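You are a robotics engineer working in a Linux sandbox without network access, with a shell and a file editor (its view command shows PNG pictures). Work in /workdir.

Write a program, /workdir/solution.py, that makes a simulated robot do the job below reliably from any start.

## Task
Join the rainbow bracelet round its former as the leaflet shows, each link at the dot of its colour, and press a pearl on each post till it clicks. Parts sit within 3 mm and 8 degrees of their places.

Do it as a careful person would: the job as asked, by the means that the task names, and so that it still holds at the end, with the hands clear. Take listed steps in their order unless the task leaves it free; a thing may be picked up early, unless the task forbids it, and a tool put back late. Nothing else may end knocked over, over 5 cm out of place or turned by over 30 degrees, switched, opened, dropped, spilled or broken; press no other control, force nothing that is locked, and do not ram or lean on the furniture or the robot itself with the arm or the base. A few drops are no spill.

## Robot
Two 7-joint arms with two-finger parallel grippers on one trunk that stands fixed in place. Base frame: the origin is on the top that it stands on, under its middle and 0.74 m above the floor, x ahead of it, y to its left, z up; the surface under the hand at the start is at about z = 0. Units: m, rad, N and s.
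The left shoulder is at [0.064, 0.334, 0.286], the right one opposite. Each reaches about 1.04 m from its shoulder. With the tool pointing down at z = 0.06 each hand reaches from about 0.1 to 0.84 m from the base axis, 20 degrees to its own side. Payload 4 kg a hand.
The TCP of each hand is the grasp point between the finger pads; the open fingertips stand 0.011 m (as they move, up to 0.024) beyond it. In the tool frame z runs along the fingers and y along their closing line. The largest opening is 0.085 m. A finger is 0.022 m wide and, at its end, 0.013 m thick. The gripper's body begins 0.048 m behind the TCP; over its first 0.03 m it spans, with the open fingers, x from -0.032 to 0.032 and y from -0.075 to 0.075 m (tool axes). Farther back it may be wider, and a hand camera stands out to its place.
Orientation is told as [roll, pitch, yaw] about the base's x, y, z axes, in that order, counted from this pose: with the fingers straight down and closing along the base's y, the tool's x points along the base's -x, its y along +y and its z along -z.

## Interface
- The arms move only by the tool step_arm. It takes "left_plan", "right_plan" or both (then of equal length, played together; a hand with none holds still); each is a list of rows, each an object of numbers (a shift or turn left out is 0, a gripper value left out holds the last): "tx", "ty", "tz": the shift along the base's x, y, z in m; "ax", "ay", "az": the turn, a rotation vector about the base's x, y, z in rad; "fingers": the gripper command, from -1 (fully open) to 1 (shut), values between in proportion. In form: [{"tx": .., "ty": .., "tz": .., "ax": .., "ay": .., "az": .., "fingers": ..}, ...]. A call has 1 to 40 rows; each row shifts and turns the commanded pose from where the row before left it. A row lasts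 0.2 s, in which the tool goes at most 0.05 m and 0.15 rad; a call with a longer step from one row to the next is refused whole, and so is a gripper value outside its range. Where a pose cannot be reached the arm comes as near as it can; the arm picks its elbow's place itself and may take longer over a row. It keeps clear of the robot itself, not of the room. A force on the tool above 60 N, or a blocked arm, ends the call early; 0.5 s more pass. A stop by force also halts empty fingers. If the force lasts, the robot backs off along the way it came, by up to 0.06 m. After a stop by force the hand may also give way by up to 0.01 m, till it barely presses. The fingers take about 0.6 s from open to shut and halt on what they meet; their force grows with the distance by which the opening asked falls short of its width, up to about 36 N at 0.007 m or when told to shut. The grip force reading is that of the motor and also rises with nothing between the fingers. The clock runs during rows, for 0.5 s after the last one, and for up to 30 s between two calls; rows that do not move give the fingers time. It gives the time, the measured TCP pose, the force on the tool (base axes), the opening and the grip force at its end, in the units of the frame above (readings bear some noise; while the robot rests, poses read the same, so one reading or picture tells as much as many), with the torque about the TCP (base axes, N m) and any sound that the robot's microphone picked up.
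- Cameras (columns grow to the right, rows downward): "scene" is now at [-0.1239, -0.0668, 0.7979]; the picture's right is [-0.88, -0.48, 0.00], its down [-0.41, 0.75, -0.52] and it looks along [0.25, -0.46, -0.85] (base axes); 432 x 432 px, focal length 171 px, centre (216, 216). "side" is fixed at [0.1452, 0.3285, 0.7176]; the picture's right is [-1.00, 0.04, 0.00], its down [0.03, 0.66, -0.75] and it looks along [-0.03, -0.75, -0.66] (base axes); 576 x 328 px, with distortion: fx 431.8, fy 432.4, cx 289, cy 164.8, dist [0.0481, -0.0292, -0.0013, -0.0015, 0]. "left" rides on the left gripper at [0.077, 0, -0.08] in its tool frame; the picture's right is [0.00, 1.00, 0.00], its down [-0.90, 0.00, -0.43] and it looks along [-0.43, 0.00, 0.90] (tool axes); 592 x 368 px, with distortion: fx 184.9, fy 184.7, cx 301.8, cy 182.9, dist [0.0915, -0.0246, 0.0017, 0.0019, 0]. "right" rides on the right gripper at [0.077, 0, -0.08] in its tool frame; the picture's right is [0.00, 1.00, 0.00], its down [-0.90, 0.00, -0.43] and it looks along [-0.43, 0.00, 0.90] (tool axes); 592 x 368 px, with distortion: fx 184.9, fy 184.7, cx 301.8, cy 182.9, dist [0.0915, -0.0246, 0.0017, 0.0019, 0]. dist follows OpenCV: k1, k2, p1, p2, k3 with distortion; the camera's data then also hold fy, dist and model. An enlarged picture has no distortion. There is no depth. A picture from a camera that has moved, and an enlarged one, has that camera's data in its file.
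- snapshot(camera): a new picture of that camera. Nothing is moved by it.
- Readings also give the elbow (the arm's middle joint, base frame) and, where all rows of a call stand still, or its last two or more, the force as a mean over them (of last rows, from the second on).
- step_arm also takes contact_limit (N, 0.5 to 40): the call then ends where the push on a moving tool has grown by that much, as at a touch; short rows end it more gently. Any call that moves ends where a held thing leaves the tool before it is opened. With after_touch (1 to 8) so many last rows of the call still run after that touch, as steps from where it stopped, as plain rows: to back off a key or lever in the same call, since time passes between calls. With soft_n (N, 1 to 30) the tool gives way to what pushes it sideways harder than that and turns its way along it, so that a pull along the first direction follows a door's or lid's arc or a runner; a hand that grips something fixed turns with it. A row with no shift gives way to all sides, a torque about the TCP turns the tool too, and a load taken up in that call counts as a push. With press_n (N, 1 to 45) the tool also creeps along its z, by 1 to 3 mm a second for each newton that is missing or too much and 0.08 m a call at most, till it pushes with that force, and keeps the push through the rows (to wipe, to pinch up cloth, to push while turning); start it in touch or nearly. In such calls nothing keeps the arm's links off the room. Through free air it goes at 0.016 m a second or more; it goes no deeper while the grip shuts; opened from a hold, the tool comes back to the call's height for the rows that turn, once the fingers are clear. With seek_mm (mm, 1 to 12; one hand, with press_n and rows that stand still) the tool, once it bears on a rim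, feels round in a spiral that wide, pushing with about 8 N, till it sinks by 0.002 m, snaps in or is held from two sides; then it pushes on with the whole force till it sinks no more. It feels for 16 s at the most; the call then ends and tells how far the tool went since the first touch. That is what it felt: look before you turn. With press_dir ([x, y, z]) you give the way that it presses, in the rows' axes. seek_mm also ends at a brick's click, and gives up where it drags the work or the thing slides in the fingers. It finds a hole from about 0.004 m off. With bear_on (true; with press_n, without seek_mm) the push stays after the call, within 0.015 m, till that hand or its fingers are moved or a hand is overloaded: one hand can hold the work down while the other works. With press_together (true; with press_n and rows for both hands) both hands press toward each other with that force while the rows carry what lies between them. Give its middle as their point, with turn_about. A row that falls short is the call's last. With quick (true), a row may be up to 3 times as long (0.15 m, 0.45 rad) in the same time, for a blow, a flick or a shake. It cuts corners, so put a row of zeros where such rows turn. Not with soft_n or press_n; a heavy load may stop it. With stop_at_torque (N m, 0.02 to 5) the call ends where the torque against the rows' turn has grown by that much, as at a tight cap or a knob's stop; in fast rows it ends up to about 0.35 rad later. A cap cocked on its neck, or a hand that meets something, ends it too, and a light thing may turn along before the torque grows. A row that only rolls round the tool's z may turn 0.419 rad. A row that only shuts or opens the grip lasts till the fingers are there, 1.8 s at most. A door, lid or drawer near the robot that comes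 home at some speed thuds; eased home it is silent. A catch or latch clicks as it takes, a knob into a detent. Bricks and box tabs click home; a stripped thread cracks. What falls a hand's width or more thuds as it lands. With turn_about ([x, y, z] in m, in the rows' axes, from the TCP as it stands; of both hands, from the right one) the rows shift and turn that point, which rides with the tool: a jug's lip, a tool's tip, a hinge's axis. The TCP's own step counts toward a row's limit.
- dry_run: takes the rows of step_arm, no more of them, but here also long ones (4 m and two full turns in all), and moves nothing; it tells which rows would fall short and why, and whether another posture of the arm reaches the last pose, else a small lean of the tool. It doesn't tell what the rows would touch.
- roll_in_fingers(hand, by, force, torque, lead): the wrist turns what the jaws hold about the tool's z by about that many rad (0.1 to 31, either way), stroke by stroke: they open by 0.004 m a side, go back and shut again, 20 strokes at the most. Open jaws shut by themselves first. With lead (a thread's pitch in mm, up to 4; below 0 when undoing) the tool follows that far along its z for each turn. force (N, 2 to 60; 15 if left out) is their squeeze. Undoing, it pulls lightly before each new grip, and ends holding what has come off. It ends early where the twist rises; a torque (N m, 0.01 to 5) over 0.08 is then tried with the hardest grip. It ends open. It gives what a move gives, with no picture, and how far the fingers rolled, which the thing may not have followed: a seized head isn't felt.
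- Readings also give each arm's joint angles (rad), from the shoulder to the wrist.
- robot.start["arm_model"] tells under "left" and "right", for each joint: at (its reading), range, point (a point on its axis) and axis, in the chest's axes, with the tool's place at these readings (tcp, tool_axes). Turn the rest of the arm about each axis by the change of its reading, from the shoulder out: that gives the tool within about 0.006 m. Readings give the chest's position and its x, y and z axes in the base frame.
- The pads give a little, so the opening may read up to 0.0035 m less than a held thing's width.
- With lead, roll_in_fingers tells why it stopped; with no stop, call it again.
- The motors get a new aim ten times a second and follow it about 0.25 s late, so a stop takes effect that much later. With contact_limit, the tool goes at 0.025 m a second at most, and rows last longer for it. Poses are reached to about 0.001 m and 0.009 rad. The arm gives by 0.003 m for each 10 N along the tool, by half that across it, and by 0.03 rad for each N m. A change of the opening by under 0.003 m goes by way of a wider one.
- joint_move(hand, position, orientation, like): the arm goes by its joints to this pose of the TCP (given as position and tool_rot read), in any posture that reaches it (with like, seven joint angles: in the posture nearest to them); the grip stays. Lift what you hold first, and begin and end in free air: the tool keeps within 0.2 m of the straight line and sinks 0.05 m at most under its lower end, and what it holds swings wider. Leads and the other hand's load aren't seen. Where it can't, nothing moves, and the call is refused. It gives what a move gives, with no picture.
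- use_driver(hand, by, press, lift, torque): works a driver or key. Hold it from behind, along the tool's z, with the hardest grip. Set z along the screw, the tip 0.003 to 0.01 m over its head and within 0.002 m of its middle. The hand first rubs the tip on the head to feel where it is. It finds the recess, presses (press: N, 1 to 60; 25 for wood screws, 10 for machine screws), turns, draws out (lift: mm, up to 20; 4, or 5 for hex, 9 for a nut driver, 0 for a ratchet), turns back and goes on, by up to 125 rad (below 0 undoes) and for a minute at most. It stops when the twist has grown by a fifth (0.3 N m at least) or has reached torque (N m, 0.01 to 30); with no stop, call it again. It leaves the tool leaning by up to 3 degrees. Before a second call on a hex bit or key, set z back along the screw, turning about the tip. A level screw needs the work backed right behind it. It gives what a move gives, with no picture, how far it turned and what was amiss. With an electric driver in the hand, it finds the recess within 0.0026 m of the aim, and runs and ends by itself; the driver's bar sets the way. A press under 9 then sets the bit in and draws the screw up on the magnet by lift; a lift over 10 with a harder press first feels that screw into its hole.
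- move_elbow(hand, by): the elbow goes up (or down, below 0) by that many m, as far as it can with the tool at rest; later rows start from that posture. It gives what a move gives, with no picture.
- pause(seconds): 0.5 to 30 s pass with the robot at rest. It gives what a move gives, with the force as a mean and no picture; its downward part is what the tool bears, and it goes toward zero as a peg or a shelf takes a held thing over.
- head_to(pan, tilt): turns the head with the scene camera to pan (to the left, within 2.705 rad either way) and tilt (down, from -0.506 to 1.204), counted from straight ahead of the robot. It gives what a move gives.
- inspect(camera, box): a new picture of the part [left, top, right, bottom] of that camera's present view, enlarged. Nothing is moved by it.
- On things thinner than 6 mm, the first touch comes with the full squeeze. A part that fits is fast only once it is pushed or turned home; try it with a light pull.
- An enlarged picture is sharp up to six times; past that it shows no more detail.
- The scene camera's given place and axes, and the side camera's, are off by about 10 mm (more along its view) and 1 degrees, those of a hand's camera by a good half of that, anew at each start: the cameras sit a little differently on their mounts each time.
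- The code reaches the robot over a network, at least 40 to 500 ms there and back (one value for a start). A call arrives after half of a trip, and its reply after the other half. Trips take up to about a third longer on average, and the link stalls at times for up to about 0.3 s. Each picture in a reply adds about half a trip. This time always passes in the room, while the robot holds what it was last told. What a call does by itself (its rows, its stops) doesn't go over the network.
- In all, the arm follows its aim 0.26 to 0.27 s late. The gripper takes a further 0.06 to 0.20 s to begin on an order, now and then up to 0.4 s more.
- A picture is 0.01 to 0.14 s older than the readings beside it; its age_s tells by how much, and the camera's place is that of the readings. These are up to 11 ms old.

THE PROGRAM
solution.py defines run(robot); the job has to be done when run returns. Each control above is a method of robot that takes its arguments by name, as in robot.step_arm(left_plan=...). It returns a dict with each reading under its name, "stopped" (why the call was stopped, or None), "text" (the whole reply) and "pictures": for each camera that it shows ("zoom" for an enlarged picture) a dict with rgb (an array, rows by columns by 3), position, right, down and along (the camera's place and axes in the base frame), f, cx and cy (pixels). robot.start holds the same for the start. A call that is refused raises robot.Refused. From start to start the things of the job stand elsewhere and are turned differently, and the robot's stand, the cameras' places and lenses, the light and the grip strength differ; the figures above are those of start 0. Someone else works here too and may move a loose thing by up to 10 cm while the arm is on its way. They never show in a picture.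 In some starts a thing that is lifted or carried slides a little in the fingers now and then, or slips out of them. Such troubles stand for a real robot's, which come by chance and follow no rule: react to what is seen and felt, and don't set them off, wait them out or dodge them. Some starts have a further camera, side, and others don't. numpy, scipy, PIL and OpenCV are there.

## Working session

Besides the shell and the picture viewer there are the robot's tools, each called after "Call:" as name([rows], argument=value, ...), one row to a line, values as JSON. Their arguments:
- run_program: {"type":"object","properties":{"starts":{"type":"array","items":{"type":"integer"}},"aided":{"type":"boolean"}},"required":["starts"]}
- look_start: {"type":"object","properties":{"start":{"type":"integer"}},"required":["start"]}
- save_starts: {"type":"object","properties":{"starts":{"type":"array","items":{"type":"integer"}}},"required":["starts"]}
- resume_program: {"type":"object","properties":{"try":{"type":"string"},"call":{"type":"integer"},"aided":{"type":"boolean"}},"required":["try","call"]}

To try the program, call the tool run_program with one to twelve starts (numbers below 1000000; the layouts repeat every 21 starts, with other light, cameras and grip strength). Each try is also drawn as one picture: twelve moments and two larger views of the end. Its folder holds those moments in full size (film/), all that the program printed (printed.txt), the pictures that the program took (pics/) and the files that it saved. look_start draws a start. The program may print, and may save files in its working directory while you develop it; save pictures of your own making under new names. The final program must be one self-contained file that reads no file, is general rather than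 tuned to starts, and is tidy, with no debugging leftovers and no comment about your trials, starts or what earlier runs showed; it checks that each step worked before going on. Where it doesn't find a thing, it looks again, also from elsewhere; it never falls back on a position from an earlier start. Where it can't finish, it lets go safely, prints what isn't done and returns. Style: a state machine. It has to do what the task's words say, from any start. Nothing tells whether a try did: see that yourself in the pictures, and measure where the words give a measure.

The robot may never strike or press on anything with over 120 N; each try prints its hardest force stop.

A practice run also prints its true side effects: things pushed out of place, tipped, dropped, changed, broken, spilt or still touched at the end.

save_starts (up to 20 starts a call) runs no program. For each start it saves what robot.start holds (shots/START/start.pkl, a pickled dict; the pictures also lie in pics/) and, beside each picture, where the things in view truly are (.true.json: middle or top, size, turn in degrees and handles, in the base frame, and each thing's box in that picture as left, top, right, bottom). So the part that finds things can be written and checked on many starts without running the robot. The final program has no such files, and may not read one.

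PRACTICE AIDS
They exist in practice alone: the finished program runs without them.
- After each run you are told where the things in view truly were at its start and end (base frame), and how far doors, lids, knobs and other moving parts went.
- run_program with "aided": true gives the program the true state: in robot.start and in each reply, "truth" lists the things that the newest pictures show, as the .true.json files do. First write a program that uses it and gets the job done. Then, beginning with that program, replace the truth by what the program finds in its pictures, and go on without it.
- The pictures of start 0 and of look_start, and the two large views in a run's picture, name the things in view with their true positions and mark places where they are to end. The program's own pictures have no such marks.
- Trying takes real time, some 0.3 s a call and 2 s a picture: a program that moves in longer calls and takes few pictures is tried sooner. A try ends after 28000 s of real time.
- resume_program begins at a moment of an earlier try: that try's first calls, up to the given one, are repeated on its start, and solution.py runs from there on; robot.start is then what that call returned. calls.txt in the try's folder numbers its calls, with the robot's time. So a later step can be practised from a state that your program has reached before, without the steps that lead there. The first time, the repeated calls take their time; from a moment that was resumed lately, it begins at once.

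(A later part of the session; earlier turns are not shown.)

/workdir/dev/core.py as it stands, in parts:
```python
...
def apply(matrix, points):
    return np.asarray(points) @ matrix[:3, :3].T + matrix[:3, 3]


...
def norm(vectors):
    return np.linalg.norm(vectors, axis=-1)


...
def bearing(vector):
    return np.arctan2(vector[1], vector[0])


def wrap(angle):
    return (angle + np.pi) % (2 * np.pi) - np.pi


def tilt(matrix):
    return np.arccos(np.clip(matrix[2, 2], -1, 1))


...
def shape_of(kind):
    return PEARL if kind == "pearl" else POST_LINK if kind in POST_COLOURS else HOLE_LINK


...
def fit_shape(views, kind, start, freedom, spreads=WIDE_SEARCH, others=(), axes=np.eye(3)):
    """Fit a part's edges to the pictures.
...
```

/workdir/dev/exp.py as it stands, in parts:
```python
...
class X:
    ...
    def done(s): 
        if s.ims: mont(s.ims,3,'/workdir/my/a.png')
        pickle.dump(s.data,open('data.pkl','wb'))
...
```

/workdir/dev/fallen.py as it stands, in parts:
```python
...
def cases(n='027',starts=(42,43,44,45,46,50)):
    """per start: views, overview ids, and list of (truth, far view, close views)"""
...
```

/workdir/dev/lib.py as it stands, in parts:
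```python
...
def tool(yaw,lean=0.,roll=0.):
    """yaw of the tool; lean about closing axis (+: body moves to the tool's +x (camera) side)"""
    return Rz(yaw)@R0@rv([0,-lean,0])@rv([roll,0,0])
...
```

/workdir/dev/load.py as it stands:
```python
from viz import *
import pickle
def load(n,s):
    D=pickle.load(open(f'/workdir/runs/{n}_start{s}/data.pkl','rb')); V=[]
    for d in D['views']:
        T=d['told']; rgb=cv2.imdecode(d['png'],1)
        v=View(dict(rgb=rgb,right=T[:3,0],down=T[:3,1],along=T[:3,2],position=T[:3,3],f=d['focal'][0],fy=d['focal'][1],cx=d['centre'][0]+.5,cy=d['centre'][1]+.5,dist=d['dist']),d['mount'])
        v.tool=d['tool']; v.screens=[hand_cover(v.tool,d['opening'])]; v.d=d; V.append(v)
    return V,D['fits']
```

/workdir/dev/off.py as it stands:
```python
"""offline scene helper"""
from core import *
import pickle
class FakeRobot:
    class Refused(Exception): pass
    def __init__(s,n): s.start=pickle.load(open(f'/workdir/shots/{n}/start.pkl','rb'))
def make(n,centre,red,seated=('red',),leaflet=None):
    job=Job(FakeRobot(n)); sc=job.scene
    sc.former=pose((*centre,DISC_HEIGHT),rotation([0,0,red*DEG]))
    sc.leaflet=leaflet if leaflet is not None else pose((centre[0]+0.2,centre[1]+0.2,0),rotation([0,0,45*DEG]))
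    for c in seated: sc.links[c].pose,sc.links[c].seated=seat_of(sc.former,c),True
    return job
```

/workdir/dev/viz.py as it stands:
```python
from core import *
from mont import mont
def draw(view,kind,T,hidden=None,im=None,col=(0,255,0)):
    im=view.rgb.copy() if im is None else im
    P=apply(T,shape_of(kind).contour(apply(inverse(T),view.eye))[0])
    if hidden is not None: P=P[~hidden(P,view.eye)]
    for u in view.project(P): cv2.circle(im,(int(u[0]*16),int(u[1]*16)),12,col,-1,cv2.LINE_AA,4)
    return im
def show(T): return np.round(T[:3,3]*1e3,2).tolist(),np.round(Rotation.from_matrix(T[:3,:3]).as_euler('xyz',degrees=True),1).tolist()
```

View /workdir/my/a.png

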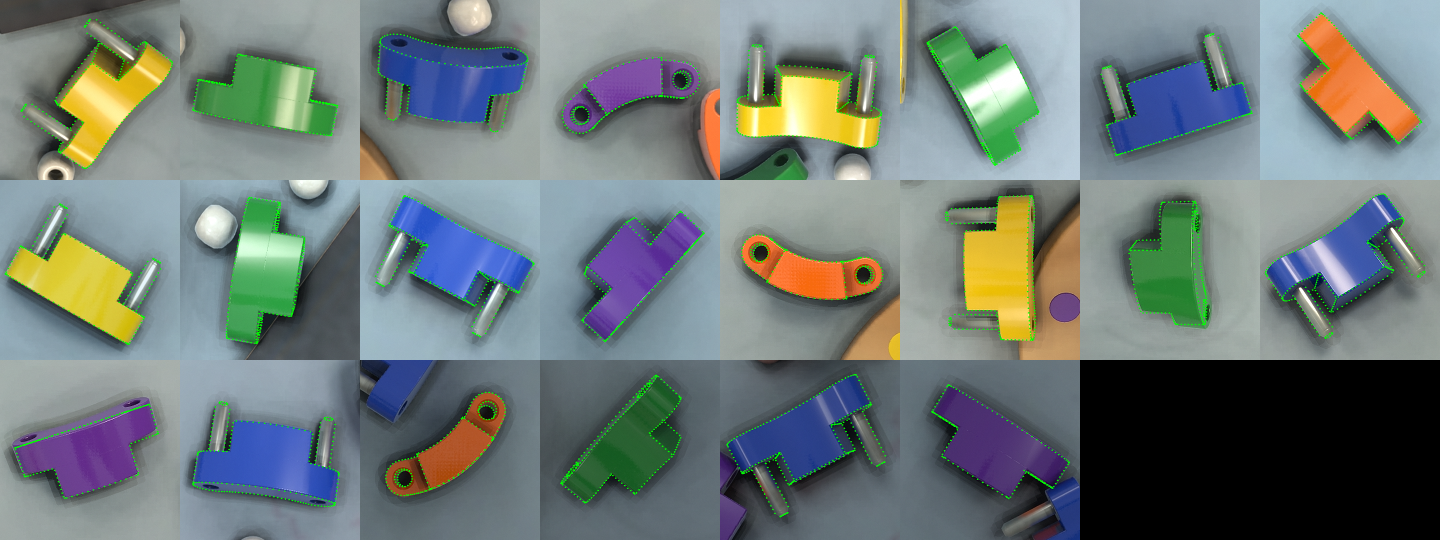

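```bash
cd /workdir/dev
cat t16.py; cat > t24.py <<'E'
from load import *
import glob
for n,s in [('026',s) for s in (33,41,54,25,35,37)]+[('021',31)]:
    V,F=load(n,s); done=set()
    for f in F:
        if f['by']!='find_in_fingers' or f['views'][0] in done or f['kind']=='pearl': continue
        i=f['views'][0]; done.add(i); v=V[i]; ax=v.tool[:3,:3]; k=f['kind']
        a=fit_shape([v],k,f['start'],IN_FINGERS,NARROW_SEARCH,axes=ax); b=fit_shape([v],k,f['start'],(2,.5,2,6,8,6),axes=ax); b=fit_shape([v],k,b.pose,(2,.5,2,6,8,6),WIDE_SEARCH[1:],axes=ax)
        mid=apply(a.pose,shape_of(k).middle); t=min(v.d['truth'],key=lambda t:norm(np.array(t['centre'])-mid))
        y=lambda T: wrap(bearing(T[:3,0])-t['yaw']*DEG)/DEG
        print(s,i,k,f"w{v.d['opening']*1e3:.0f} tight {a.score:.2f} yaw {y(a.pose):5.1f} tilt {tilt(a.pose)/DEG:4.1f} | loose {b.score:.2f} yaw {y(b.pose):5.1f} tilt {tilt(b.pose)/DEG:4.1f} | true tilt {t['tilt']} d {norm(apply(a.pose,shape_of(k).joints)-apply(b.pose,shape_of(k).joints)).max()*1e3:.1f}")
E
python3 t24.py
```

```text
from off import *
import time,sys,json,glob
def full(n):
    st=pickle.load(open(f'/workdir/shots/{n}/start.pkl','rb'))
    c,red={12:((0.1552,-0.340),45),20:((0.1552,-0.340),45),8:((0.4296,0.05),180)}.get(n%21,((0.1552,-0.2688),45))
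    job=make(n,c,red); return job
job=full(12); sc=job.scene; sc.leaflet=pose((0.34,-0.16,0),rotation([0,0,50*DEG]))
for k,(x,y,a) in dict(orange=(.222,-.489,50),blue=(.116,-.152,72),green=(.11,-.214,-135),yellow=(.101,-.43,83),purple=(.327,-.564,64)).items(): sc.links[k].pose=pose((x,y,0),rotation([0,0,a*DEG]))
for k,p in enumerate(sc.pearls): p.pose=pose((.246+.0265*k,-.218-.0424*k,0.005))
sc.bare_table=np.array([(x,y,0) for x in np.arange(0.16,0.4,.02) for y in np.arange(-.6,-.42,.02)])
job.hands.reverse()
while job.open_steps():
    job.step=job.open_steps()[0]; t0=time.time(); parts=job.loose_parts(); t=job.planner.choose(job.hands,parts,job.seats())
    if t is None: print(job.step.name,'none'); break
    put=shift(z=t.goal.drop)@t.goal.pose@inverse(t.hold.held); L=lambda T:round(np.degrees(np.arctan2(-T[2,0],-T[2,2])))
    w=t.hold.grip.width; m=apply(t.hold.held,t.hold.grip.point)
    print(job.step.name,t.hand.side,'seat' if t.goal.is_seat else 'stage','w',round(w*1e3),'lean',L(t.hold.tool),L(put),'drop',t.goal.drop,'cost',round(t.cost,2),'tall',[round(sc.tall_gaps(t.hand,raised(put[None],h),o)[0]*1e3,1) for h in(0,.05) for o in (w,w+.008)],'low',round(sc.low_gaps(put[None],w+.008,t.part)[0]*1e3,1),'a,b',np.round([11-abs(m[0])*1e3,(tip_reach(w)-m[2])*1e3],1),f'{time.time()-t0:.1f}s')
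    if t.hand is not job.hand: job.hands.reverse()
    t.part.pose=job.step.seat if t.goal.is_seat else t.goal.pose; t.part.seated=t.part.clicked=t.goal.is_seat
    if t.part.kind=='pearl' and t.goal.drop:
        T,q=job.planner.press(t.hand,t.part); print('  press lean',L(T),sc.tall_gaps(t.hand,T[None],0)*1e3)
33 31 blue w41 tight 0.74 yaw  -0.3 tilt  5.3 | loose 0.78 yaw   0.8 tilt  5.1 | true tilt 5 d 0.7
33 48 yellow w14 tight 0.79 yaw  -0.3 tilt  0.6 | loose 0.80 yaw  -0.3 tilt  0.8 | true tilt 0 d 0.4
33 51 orange w48 tight 0.86 yaw  -6.9 tilt  2.5 | loose 0.88 yaw  -0.7 tilt  2.7 | true tilt 1 d 5.0
33 53 orange w48 tight 0.85 yaw  -6.5 tilt  0.0 | loose 0.86 yaw   0.4 tilt  0.0 | true tilt 2 d 5.2
33 55 orange w48 tight 0.85 yaw  -6.8 tilt  0.0 | loose 0.87 yaw  -0.0 tilt  0.0 | true tilt 2 d 4.9
33 57 orange w48 tight 0.85 yaw  -7.1 tilt  0.0 | loose 0.86 yaw   0.1 tilt  0.0 | true tilt 2 d 5.2
33 59 orange w48 tight 0.84 yaw  -7.1 tilt  0.0 | loose 0.86 yaw   0.4 tilt  0.0 | true tilt 2 d 5.3
33 61 orange w48 tight 0.84 yaw  -7.6 tilt  0.0 | loose 0.87 yaw  -0.1 tilt  0.0 | true tilt 2 d 5.2
33 82 orange w48 tight 0.90 yaw  -0.2 tilt  0.2 | loose 0.90 yaw   0.1 tilt  0.3 | true tilt 0 d 0.2
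33 86 green w48 tight 0.85 yaw   0.1 tilt  0.2 | loose 0.85 yaw   0.2 tilt  0.2 | true tilt 0 d 0.1
33 88 green w14 tight 0.75 yaw   1.9 tilt  1.9 | loose 0.80 yaw   0.8 tilt  2.3 | true tilt 3 d 1.0
33 92 purple w14 tight 0.85 yaw  -0.4 tilt  2.7 | loose 0.89 yaw   1.8 tilt  2.7 | true tilt 1 d 1.2
33 94 purple w14 tight 0.83 yaw  -0.3 tilt  0.1 | loose 0.87 yaw   2.6 tilt  1.2 | true tilt 3 d 1.9
41 28 blue w41 tight 0.76 yaw   0.3 tilt  0.4 | loose 0.76 yaw   0.4 tilt  0.4 | true tilt 1 d 0.0
41 29 blue w41 tight 0.75 yaw   0.6 tilt  0.4 | loose 0.76 yaw   1.2 tilt  0.6 | true tilt 1 d 0.4
41 30 blue w41 tight 0.75 yaw   0.1 tilt  0.4 | loose 0.75 yaw   0.3 tilt  0.3 | true tilt 0 d 0.1
41 33 yellow w41 tight 0.84 yaw  -0.4 tilt  0.3 | loose 0.84 yaw  -0.4 tilt  0.4 | true tilt 0 d 0.0
41 36 orange w48 tight 0.93 yaw   0.3 tilt  0.9 | loose 0.93 yaw   0.2 tilt  0.9 | true tilt 0 d 0.1
41 40 green w48 tight 0.87 yaw   0.0 tilt  0.0 | loose 0.77 yaw  -2.2 tilt  6.4 | true tilt 0 d 4.1
41 42 green w14 tight 0.63 yaw   5.0 tilt  0.9 | loose 0.78 yaw   0.4 tilt  1.3 | true tilt 1 d 2.4
41 46 purple w14 tight 0.81 yaw  -0.2 tilt  0.7 | loose 0.80 yaw   0.3 tilt  0.6 | true tilt 2 d 0.4
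54 27 blue w41 tight 0.78 yaw  -0.3 tilt  5.2 | loose 0.79 yaw  -0.2 tilt  5.2 | true tilt 5 d 0.1
54 30 yellow w41 tight 0.86 yaw  -0.2 tilt  0.3 | loose 0.85 yaw  -0.2 tilt  0.4 | true tilt 1 d 0.1
54 33 orange w48 tight 0.91 yaw   0.1 tilt  0.4 | loose 0.91 yaw   0.0 tilt  0.5 | true tilt 0 d 0.0
54 37 green w48 tight 0.68 yaw  -0.6 tilt  4.3 | loose 0.75 yaw   1.0 tilt  6.1 | true tilt 1 d 2.7
54 39 green w14 tight 0.78 yaw   0.6 tilt  0.4 | loose 0.82 yaw  -0.0 tilt  0.5 | true tilt 1 d 1.1
54 43 purple w14 tight 0.90 yaw   2.0 tilt  0.9 | loose 0.92 yaw  -1.1 tilt  1.2 | true tilt 1 d 2.0
25 20 blue w14 tight 0.77 yaw  -0.0 tilt  1.2 | loose 0.77 yaw   0.0 tilt  1.2 | true tilt 1 d 0.1
25 23 yellow w14 tight 0.80 yaw   0.6 tilt  0.8 | loose 0.79 yaw   0.6 tilt  0.8 | true tilt 0 d 0.1
25 25 yellow w13 tight 0.79 yaw   0.6 tilt  0.6 | loose 0.77 yaw  -0.2 tilt  0.7 | true tilt 0 d 0.5
25 35 orange w48 tight 0.89 yaw  -0.2 tilt  1.5 | loose 0.89 yaw  -0.7 tilt  1.5 | true tilt 1 d 0.2
25 49 green w48 tight 0.82 yaw   1.0 tilt  0.8 | loose 0.82 yaw   1.0 tilt  0.9 | true tilt 0 d 0.1
25 53 purple w48 tight 0.87 yaw  -0.0 tilt  0.9 | loose 0.84 yaw  -0.1 tilt  5.7 | true tilt 1 d 2.9
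35 22 blue w13 tight 0.78 yaw   0.2 tilt  0.5 | loose 0.78 yaw   0.2 tilt  0.5 | true tilt 1 d 0.3
35 25 yellow w41 tight 0.83 yaw  -0.1 tilt  0.0 | loose 0.83 yaw  -0.2 tilt  0.0 | true tilt 1 d 0.1
35 27 yellow w13 tight 0.74 yaw  -0.0 tilt  0.6 | loose 0.75 yaw   0.0 tilt  0.6 | true tilt 0 d 0.3
35 30 orange w14 tight 0.83 yaw   0.6 tilt  1.3 | loose 0.83 yaw   0.7 tilt  1.6 | true tilt 1 d 0.1
35 34 green w14 tight 0.74 yaw  -0.2 tilt  1.2 | loose 0.75 yaw   0.0 tilt  1.3 | true tilt 1 d 0.7
35 36 green w48 tight 0.83 yaw  -0.0 tilt  0.5 | loose 0.83 yaw  -0.0 tilt  0.7 | true tilt 0 d 0.3
35 40 purple w48 tight 0.89 yaw   0.2 tilt  0.3 | loose 0.89 yaw   0.1 tilt  0.1 | true tilt 0 d 0.3
37 33 blue w13 tight 0.82 yaw   0.7 tilt  0.7 | loose 0.83 yaw   0.7 tilt  0.8 | true tilt 1 d 0.2
37 35 blue w41 tight 0.90 yaw   0.5 tilt  0.3 | loose 0.90 yaw   0.5 tilt  0.4 | true tilt 0 d 0.2
37 38 yellow w41 tight 0.81 yaw   0.7 tilt  0.4 | loose 0.82 yaw   0.7 tilt  0.5 | true tilt 1 d 0.2
37 40 yellow w13 tight 0.81 yaw   0.3 tilt  0.3 | loose 0.82 yaw   0.2 tilt  0.3 | true tilt 0 d 0.2
37 43 orange w48 tight 0.84 yaw   0.3 tilt  0.8 | loose 0.84 yaw   0.3 tilt  0.9 | true tilt 1 d 0.2
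37 47 green w14 tight 0.76 yaw   0.5 tilt  1.0 | loose 0.76 yaw   0.4 tilt  1.2 | true tilt 1 d 0.4
37 49 green w48 tight 0.85 yaw   0.6 tilt  2.1 | loose 0.84 yaw   0.1 tilt  7.3 | true tilt 1 d 2.9
37 60 purple w14 tight 0.80 yaw   0.2 tilt  1.3 | loose 0.80 yaw   0.2 tilt  1.5 | true tilt 2 d 0.4
31 20 blue w13 tight 0.73 yaw  -0.0 tilt  0.6 | loose 0.73 yaw   0.0 tilt  0.7 | true tilt 1 d 0.1
31 23 yellow w41 tight 0.79 yaw  -0.1 tilt  0.4 | loose 0.79 yaw  -0.0 tilt  0.4 | true tilt 1 d 0.1
31 40 yellow w13 tight 0.82 yaw  -0.2 tilt  0.0 | loose 0.84 yaw  -0.2 tilt  0.2 | true tilt 0 d 0.2
31 43 orange w48 tight 0.79 yaw  -0.2 tilt  1.6 | loose 0.77 yaw  -0.2 tilt  1.4 | true tilt 1 d 0.6
31 47 green w47 tight 0.19 yaw -10.5 tilt  1.1 | loose 0.84 yaw  -0.2 tilt  5.5 | true tilt 1 d 4.7
31 51 purple w48 tight 0.85 yaw  -0.2 tilt  2.2 | loose 0.86 yaw   0.3 tilt  3.6 | true tilt 1 d 0.9
31 53 purple w48 tight 0.83 yaw   0.2 tilt  0.5 | loose 0.84 yaw   0.3 tilt  1.4 | true tilt 2 d 0.4
31 55 purple w48 tight 0.84 yaw  -0.2 tilt  0.5 | loose 0.85 yaw  -0.1 tilt  1.5 | true tilt 2 d 0.5
31 57 purple w48 tight 0.84 yaw   0.2 tilt  0.4 | loose 0.84 yaw   0.3 tilt  0.6 | true tilt 3 d 0.4
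```

```bash
cd /workdir && wc -l dev/src/*.py && cat dev/src/10_base.py
```

```text
  283 dev/src/10_base.py
  240 dev/src/20_vision.py
  110 dev/src/22_finding.py
   72 dev/src/25_arm.py
  194 dev/src/30_hand.py
  158 dev/src/40_scene.py
  273 dev/src/50_planner.py
  180 dev/src/55_lookout.py
  343 dev/src/60_job.py
 1853 total
"""Builds the rainbow bracelet on its former and caps each post with a pearl.

The job is a state machine (class Job). One hand does the work, the other is parked. The hand's
camera is calibrated on the former's dots. Every part is located by fitting its shape to the
edges in enlarged pictures: before the pick, again in the fingers, and once more where it was put.
"""
import contextlib
import functools
import itertools
from collections import Counter, namedtuple

import cv2
import numpy as np
from scipy.optimize import least_squares
from scipy.spatial.transform import Rotation

MM = 0.001
DEG = np.pi / 180
UP = np.array([0.0, 0.0, 1.0])

# The kit. Seen from above, the colours run clockwise round the former.
RING_COLOURS = ("red", "orange", "yellow", "green", "blue", "purple")
POST_COLOURS = ("red", "yellow", "blue")
LEAFLET_ORDER = ("blue", "yellow", "orange", "green", "purple")
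RING_RADIUS = 36 * MM
CHORD_RADIUS = RING_RADIUS * np.cos(30 * DEG)
DOT_RING, DOT_RADIUS = 52 * MM, 5.5 * MM
DISC_RADIUS, DISC_HEIGHT = 66 * MM, 12.3 * MM
BOSS_RADIUS, BOSS_HEIGHT = 27.5 * MM, 6 * MM
PIN_HEIGHT = 3 * MM
LINK_HALF_WIDTH, LINK_HEIGHT, TAB_HEIGHT, BODY_ANGLE = 5.95 * MM, 20.7 * MM, 10.5 * MM, 18 * DEG
POST_RADIUS, POST_TIP_RADIUS, POST_HEIGHT, HOLE_RADIUS = 2.5 * MM, 1.5 * MM, 29 * MM, 3 * MM
PEARL_RADIUS, PEARL_HEIGHT, PEARL_SEAT_HEIGHT = 6.66 * MM, 11.3 * MM, 21.3 * MM
BRACELET_TOP = DISC_HEIGHT + PEARL_SEAT_HEIGHT + PEARL_HEIGHT
FELT_HEIGHT = 5 * MM
LEAFLET_WIDTH, LEAFLET_HEIGHT, LEAFLET_DEPTH, LEAFLET_LEAN = 0.42, 0.265, 0.195, 27 * DEG

# Colour: first hue, last hue (degrees), least saturation.
HUES = {"red": (340, 9, 0.42), "orange": (10, 25, 0.56), "yellow": (39, 62, 0.40), "green": (95, 165, 0.27),
        "blue": (216, 242, 0.36), "purple": (248, 300, 0.26), "wood": (20, 40, 0.32)}


# ---------------------------------------------------------------- poses (4 x 4 matrices)

def rotation(vector):
    return Rotation.from_rotvec(vector).as_matrix()


def pose(position=(0, 0, 0), axes=np.eye(3)):
    matrix = np.eye(4)
    matrix[:3, :3], matrix[:3, 3] = axes, position
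    return matrix


def shift(x=0.0, y=0.0, z=0.0):
    return pose((x, y, z))


def turn(x=0.0, y=0.0, z=0.0):
    return pose(axes=rotation([x, y, z]))


def inverse(matrix):
    return pose(-matrix[:3, :3].T @ matrix[:3, 3], matrix[:3, :3].T)


def apply(matrix, points):
    return np.asarray(points) @ matrix[:3, :3].T + matrix[:3, 3]


def carried(matrices, points):
    """The points under each of many poses."""
    return points @ matrices[:, :3, :3].transpose(0, 2, 1) + matrices[:, None, :3, 3]


def difference(start, end):
    """The shift and the rotation vector that lead from one pose to another, in base axes."""
    return end[:3, 3] - start[:3, 3], Rotation.from_matrix(end[:3, :3] @ start[:3, :3].T).as_rotvec()


def interpolate(start, end, length, angle):
    """Poses after start up to end, at most that length and angle apart."""
    move, spin = difference(start, end)
    count = int(max(1, np.ceil(norm(move) / length), np.ceil(norm(spin) / angle)))
    return [pose(start[:3, 3] + move * k / count, rotation(spin * k / count) @ start[:3, :3])
            for k in range(1, count + 1)]


def norm(vectors):
    return np.linalg.norm(vectors, axis=-1)


def unit(vectors):
    return vectors / (norm(vectors)[..., None] + 1e-12)


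def polar(radius, angle, z=0.0):
    radius, angle, z = np.broadcast_arrays(radius, angle, z)
    return np.stack([radius * np.cos(angle), radius * np.sin(angle), z], -1)


def bearing(vector):
    return np.arctan2(vector[1], vector[0])


def wrap(angle):
    return (angle + np.pi) % (2 * np.pi) - np.pi


def tilt(matrix):
    return np.arccos(np.clip(matrix[2, 2], -1, 1))


def prism_distance(flat, z, bottom, top):
    """Signed distance to an upright prism, given the signed distance to its ground plan."""
    tall = np.maximum(bottom - z, z - top)
    return np.hypot(np.maximum(flat, 0), np.maximum(tall, 0)) + np.minimum(np.maximum(flat, tall), 0)


def cylinder_distance(points, centre, radius, bottom, top):
    return prism_distance(norm(points[..., :2] - centre[:2]) - radius, points[..., 2], bottom, top)


def box_distance(points, centre, half_sizes):
    excess = np.abs(points - centre) - half_sizes
    return norm(np.maximum(excess, 0)) + np.minimum(excess.max(-1), 0)


def capsule_distance(points, start, end, radius):
    along = np.clip((points - start) @ (end - start) / ((end - start) @ (end - start)), 0, 1)
    return norm(points - start - along[..., None] * (end - start)) - radius


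# ---------------------------------------------------------------- shapes of the parts

# A way to hold a part: the closing line, the point held, the width there, how far the fingers' lowest corner
# stays over the foot of the upright part (None: only for a part that has fallen over), how much less good it
# is than the best grip, and by how many mm the fingers may be set aside and higher. Nips hold it with the very
# corner of the pads, where room is scarce: mm up from the point, in from the pad's side, and in from its tip.
Grip = namedtuple("Grip", "axis point width low cost variants nips", defaults=[()])
SHIFTED = ((0, 0), (0, 2), (3.5, 0), (-3.5, 0))


class LinkShape:
    """An arc of the ring. Origin: at its foot, midway between its posts or holes; x points outward."""

    middle = np.array([2.4 * MM, 0, LINK_HEIGHT / 2])
    arc_centre = np.array([-CHORD_RADIUS, 0, 0])
    joints = np.array([[0, -RING_RADIUS / 2, 0], [0, RING_RADIUS / 2, 0]])

    def __init__(self, has_posts):
        self.has_posts = has_posts
        self.tab = (0.0, TAB_HEIGHT) if has_posts else (TAB_HEIGHT, LINK_HEIGHT)
        self.radii = (RING_RADIUS - LINK_HALF_WIDTH, RING_RADIUS + LINK_HALF_WIDTH)
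        self.fixed_curves = self._fixed_curves()
        self.pieces = self._convex_pieces()
        self.corners = np.concatenate(self.pieces)
        self.radius = norm(self.corners - self.middle).max()
        length = RING_RADIUS + 2 * LINK_HALF_WIDTH
        across = Grip([1, 0, 0], [3.6 * MM, 0, LINK_HEIGHT], 14.4 * MM, 8.5 * MM, 0.5 * has_posts, SHIFTED)
        by_posts = Grip([0, 1, 0], [0, 0, 21 * MM], RING_RADIUS + 2 * POST_RADIUS, 13 * MM, 0.0, SHIFTED,
                        [(up, inset, inset) for up in (2, 4) for inset in (2.5, 3.2, 4, 5.5)])
        by_low_ends = Grip([0, 1, 0], [0, 0, 7 * MM], length, None, 0.0, SHIFTED)
        by_high_ends = Grip([0, 1, 0], [0, 0, 17 * MM], length, 10.5 * MM, 0.0, SHIFTED)
        self.grips = [across, by_posts, by_low_ends] if has_posts else [across, by_high_ends]

    def _on_arc(self, radius, angle, z):
        return self.arc_centre + polar(radius, angle, z)

    def _fixed_curves(self):
        curves = [self._on_arc(radius, np.linspace(-BODY_ANGLE, BODY_ANGLE, 15), z)
                  for radius in self.radii for z in (0, LINK_HEIGHT)]
        step_end = LINK_HEIGHT if self.has_posts else 0.0
        for side, joint in zip((-1, 1), self.joints):
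            for z in self.tab:
                curves += [self._on_arc(radius, side * np.linspace(BODY_ANGLE, 30 * DEG, 7), z) for radius in self.radii]
                curves.append(joint + polar(LINK_HALF_WIDTH, side * np.linspace(30, 210, 17) * DEG, z))
            curves += [self._on_arc(np.linspace(*self.radii, 9), side * BODY_ANGLE, z) for z in (step_end, TAB_HEIGHT)]
            curves += [self._on_arc(radius, side * BODY_ANGLE, np.linspace(step_end, TAB_HEIGHT, 9)) for radius in self.radii]
            if not self.has_posts:
                curves += [joint + polar(HOLE_RADIUS, np.linspace(0, 2 * np.pi, 21), z) for z in self.tab]
        return curves

    def _convex_pieces(self):
        def sector(first, last, heights):
            return np.array([self._on_arc(r, a, z) for r in self.radii for a in (first, last) for z in heights])

        cuts = np.linspace(-BODY_ANGLE, BODY_ANGLE, 4)
        pieces = [sector(a, b, (0, LINK_HEIGHT)) for a, b in zip(cuts, cuts[1:])]
        for side, joint in zip((-1, 1), self.joints):
            end = [joint + polar(LINK_HALF_WIDTH, side * np.linspace(30, 210, 7) * DEG, z) for z in self.tab]
            pieces.append(np.concatenate([sector(side * BODY_ANGLE, side * 30 * DEG, self.tab)] + end))
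            if self.has_posts:
                pieces.append(np.concatenate([joint + polar(POST_RADIUS, np.arange(8) * 45 * DEG, z)
                                              for z in (TAB_HEIGHT, POST_HEIGHT)]))
        return pieces

    @property
    def coloured_pieces(self):
        return [piece for piece in self.pieces if piece[:, 2].max() <= LINK_HEIGHT]

    def distance(self, points):
        x, y, z = points[..., 0], np.abs(points[..., 1]), points[..., 2]
        radius, angle = np.hypot(x + CHORD_RADIUS, y), np.arctan2(y, x + CHORD_RADIUS)
        band, from_joint = np.abs(radius - RING_RADIUS) - LINK_HALF_WIDTH, np.hypot(x, y - RING_RADIUS / 2)
        tabs = prism_distance(np.where(angle < 30 * DEG, band, from_joint - LINK_HALF_WIDTH), z, *self.tab)
        body = prism_distance(np.maximum(band, (angle - BODY_ANGLE) * radius), z, 0, LINK_HEIGHT)
        if self.has_posts:
            return np.minimum(np.minimum(tabs, body), prism_distance(from_joint - POST_RADIUS, z, 0, POST_HEIGHT - MM))
        return np.maximum(np.minimum(tabs, body), HOLE_RADIUS - from_joint)

    def contour(self, eye):
        """The edges seen from eye: points, tangents, and which of them border on the link's colour."""
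        curves, steel = list(self.fixed_curves), []
        for joint in self.joints:
            heading, reach = bearing(eye - joint), max(norm((eye - joint)[:2]), 7 * MM)
            for side in (-1, 1):
                graze = heading + side * np.arccos(LINK_HALF_WIDTH / reach)
                if wrap(graze * np.sign(joint[1]) - 120 * DEG) ** 2 < (90 * DEG) ** 2:
                    curves.append(joint + polar(LINK_HALF_WIDTH, graze, np.linspace(*self.tab, 9)))
                if self.has_posts:
                    graze = heading + side * np.arccos(POST_RADIUS / reach)
                    steel.append(joint + polar(POST_RADIUS, graze, np.linspace(TAB_HEIGHT, POST_HEIGHT - MM, 13)))
            if self.has_posts:
                steel.append(joint + polar(POST_TIP_RADIUS, np.linspace(0, 2 * np.pi, 11), POST_HEIGHT))
        points = np.concatenate([(c[1:] + c[:-1]) / 2 for c in curves + steel])
        tangents = unit(np.concatenate([c[1:] - c[:-1] for c in curves + steel]))
        coloured = np.arange(len(points)) < sum(len(c) - 1 for c in curves)
        sight = points[:, None] + unit(eye - points)[:, None] * (np.geomspace(0.6, 50, 24) * MM)[:, None]
        seen = self.distance(sight).min(1) > -0.15 * MM
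        return points[seen], tangents[seen], coloured[seen]


class PearlShape:
    """A rounded barrel with its hole below. Origin: the middle of its foot."""

    middle = np.array([0, 0, PEARL_HEIGHT / 2])
    profile = np.array([[4.68, 0], [5.6, 0.7], [6.2, 1.6], [6.56, 3], [6.66, 5], [6.61, 7], [6.4, 8.2], [5.95, 9.2],
                        [5.2, 10.1], [4.27, 10.7], [2.54, 11.15], [0, 11.3]]) * MM
    radius = 8 * MM
    grips = [Grip([0, 1, 0], [0, 0, 6 * MM], 2 * PEARL_RADIUS, 1.8 * MM, 0.0, ((0, 0), (0, 1.2), (2, 0), (-2, 0)),
                  [(-0.4, 3, 1.5), (-0.4, 2.6, 1.4)])]

    def __init__(self):
        self.corners = np.concatenate([polar(r, np.arange(12) * 30 * DEG, z) for r, z in self.profile])

    def distance(self, points):
        rounding = 2.5 * MM
        return cylinder_distance(points, np.zeros(2), PEARL_RADIUS - rounding, rounding, PEARL_HEIGHT - rounding) - rounding

    def contour(self, eye):
        sight = unit(eye - self.middle)
        across = unit(np.cross(sight, UP + [1e-3, 0, 0]))
        angles = np.arange(60)[:, None] * 6 * DEG
        normals = np.cos(angles) * across + np.sin(angles) * np.cross(sight, across)
        support = np.stack([norm(normals[:, :2]), normals[:, 2]], 1) @ self.profile.T
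        radius, z = self.profile[support.argmax(1)].T
        points = polar(radius, np.arctan2(normals[:, 1], normals[:, 0]), z)
        return points, np.cross(normals, sight), np.zeros(len(points), bool)


POST_LINK, HOLE_LINK, PEARL = LinkShape(True), LinkShape(False), PearlShape()


def shape_of(kind):
    return PEARL if kind == "pearl" else POST_LINK if kind in POST_COLOURS else HOLE_LINK


def dot_places(former):
    return apply(former, polar(DOT_RING, -60 * DEG * np.arange(6)))


def seat_of(former, colour):
    return former @ turn(z=-60 * DEG * RING_COLOURS.index(colour)) @ shift(x=CHORD_RADIUS)


def pearl_seats(former):
    return [former @ pose(polar(RING_RADIUS, (30 - 60 * post) * DEG, PEARL_SEAT_HEIGHT)) for post in range(6)]


def resting(shape, place, floor):
    """The pose, moved up or down so that the part stands on a floor of that height."""
    return shift(z=floor - apply(place, shape.corners)[:, 2].min()) @ place
```

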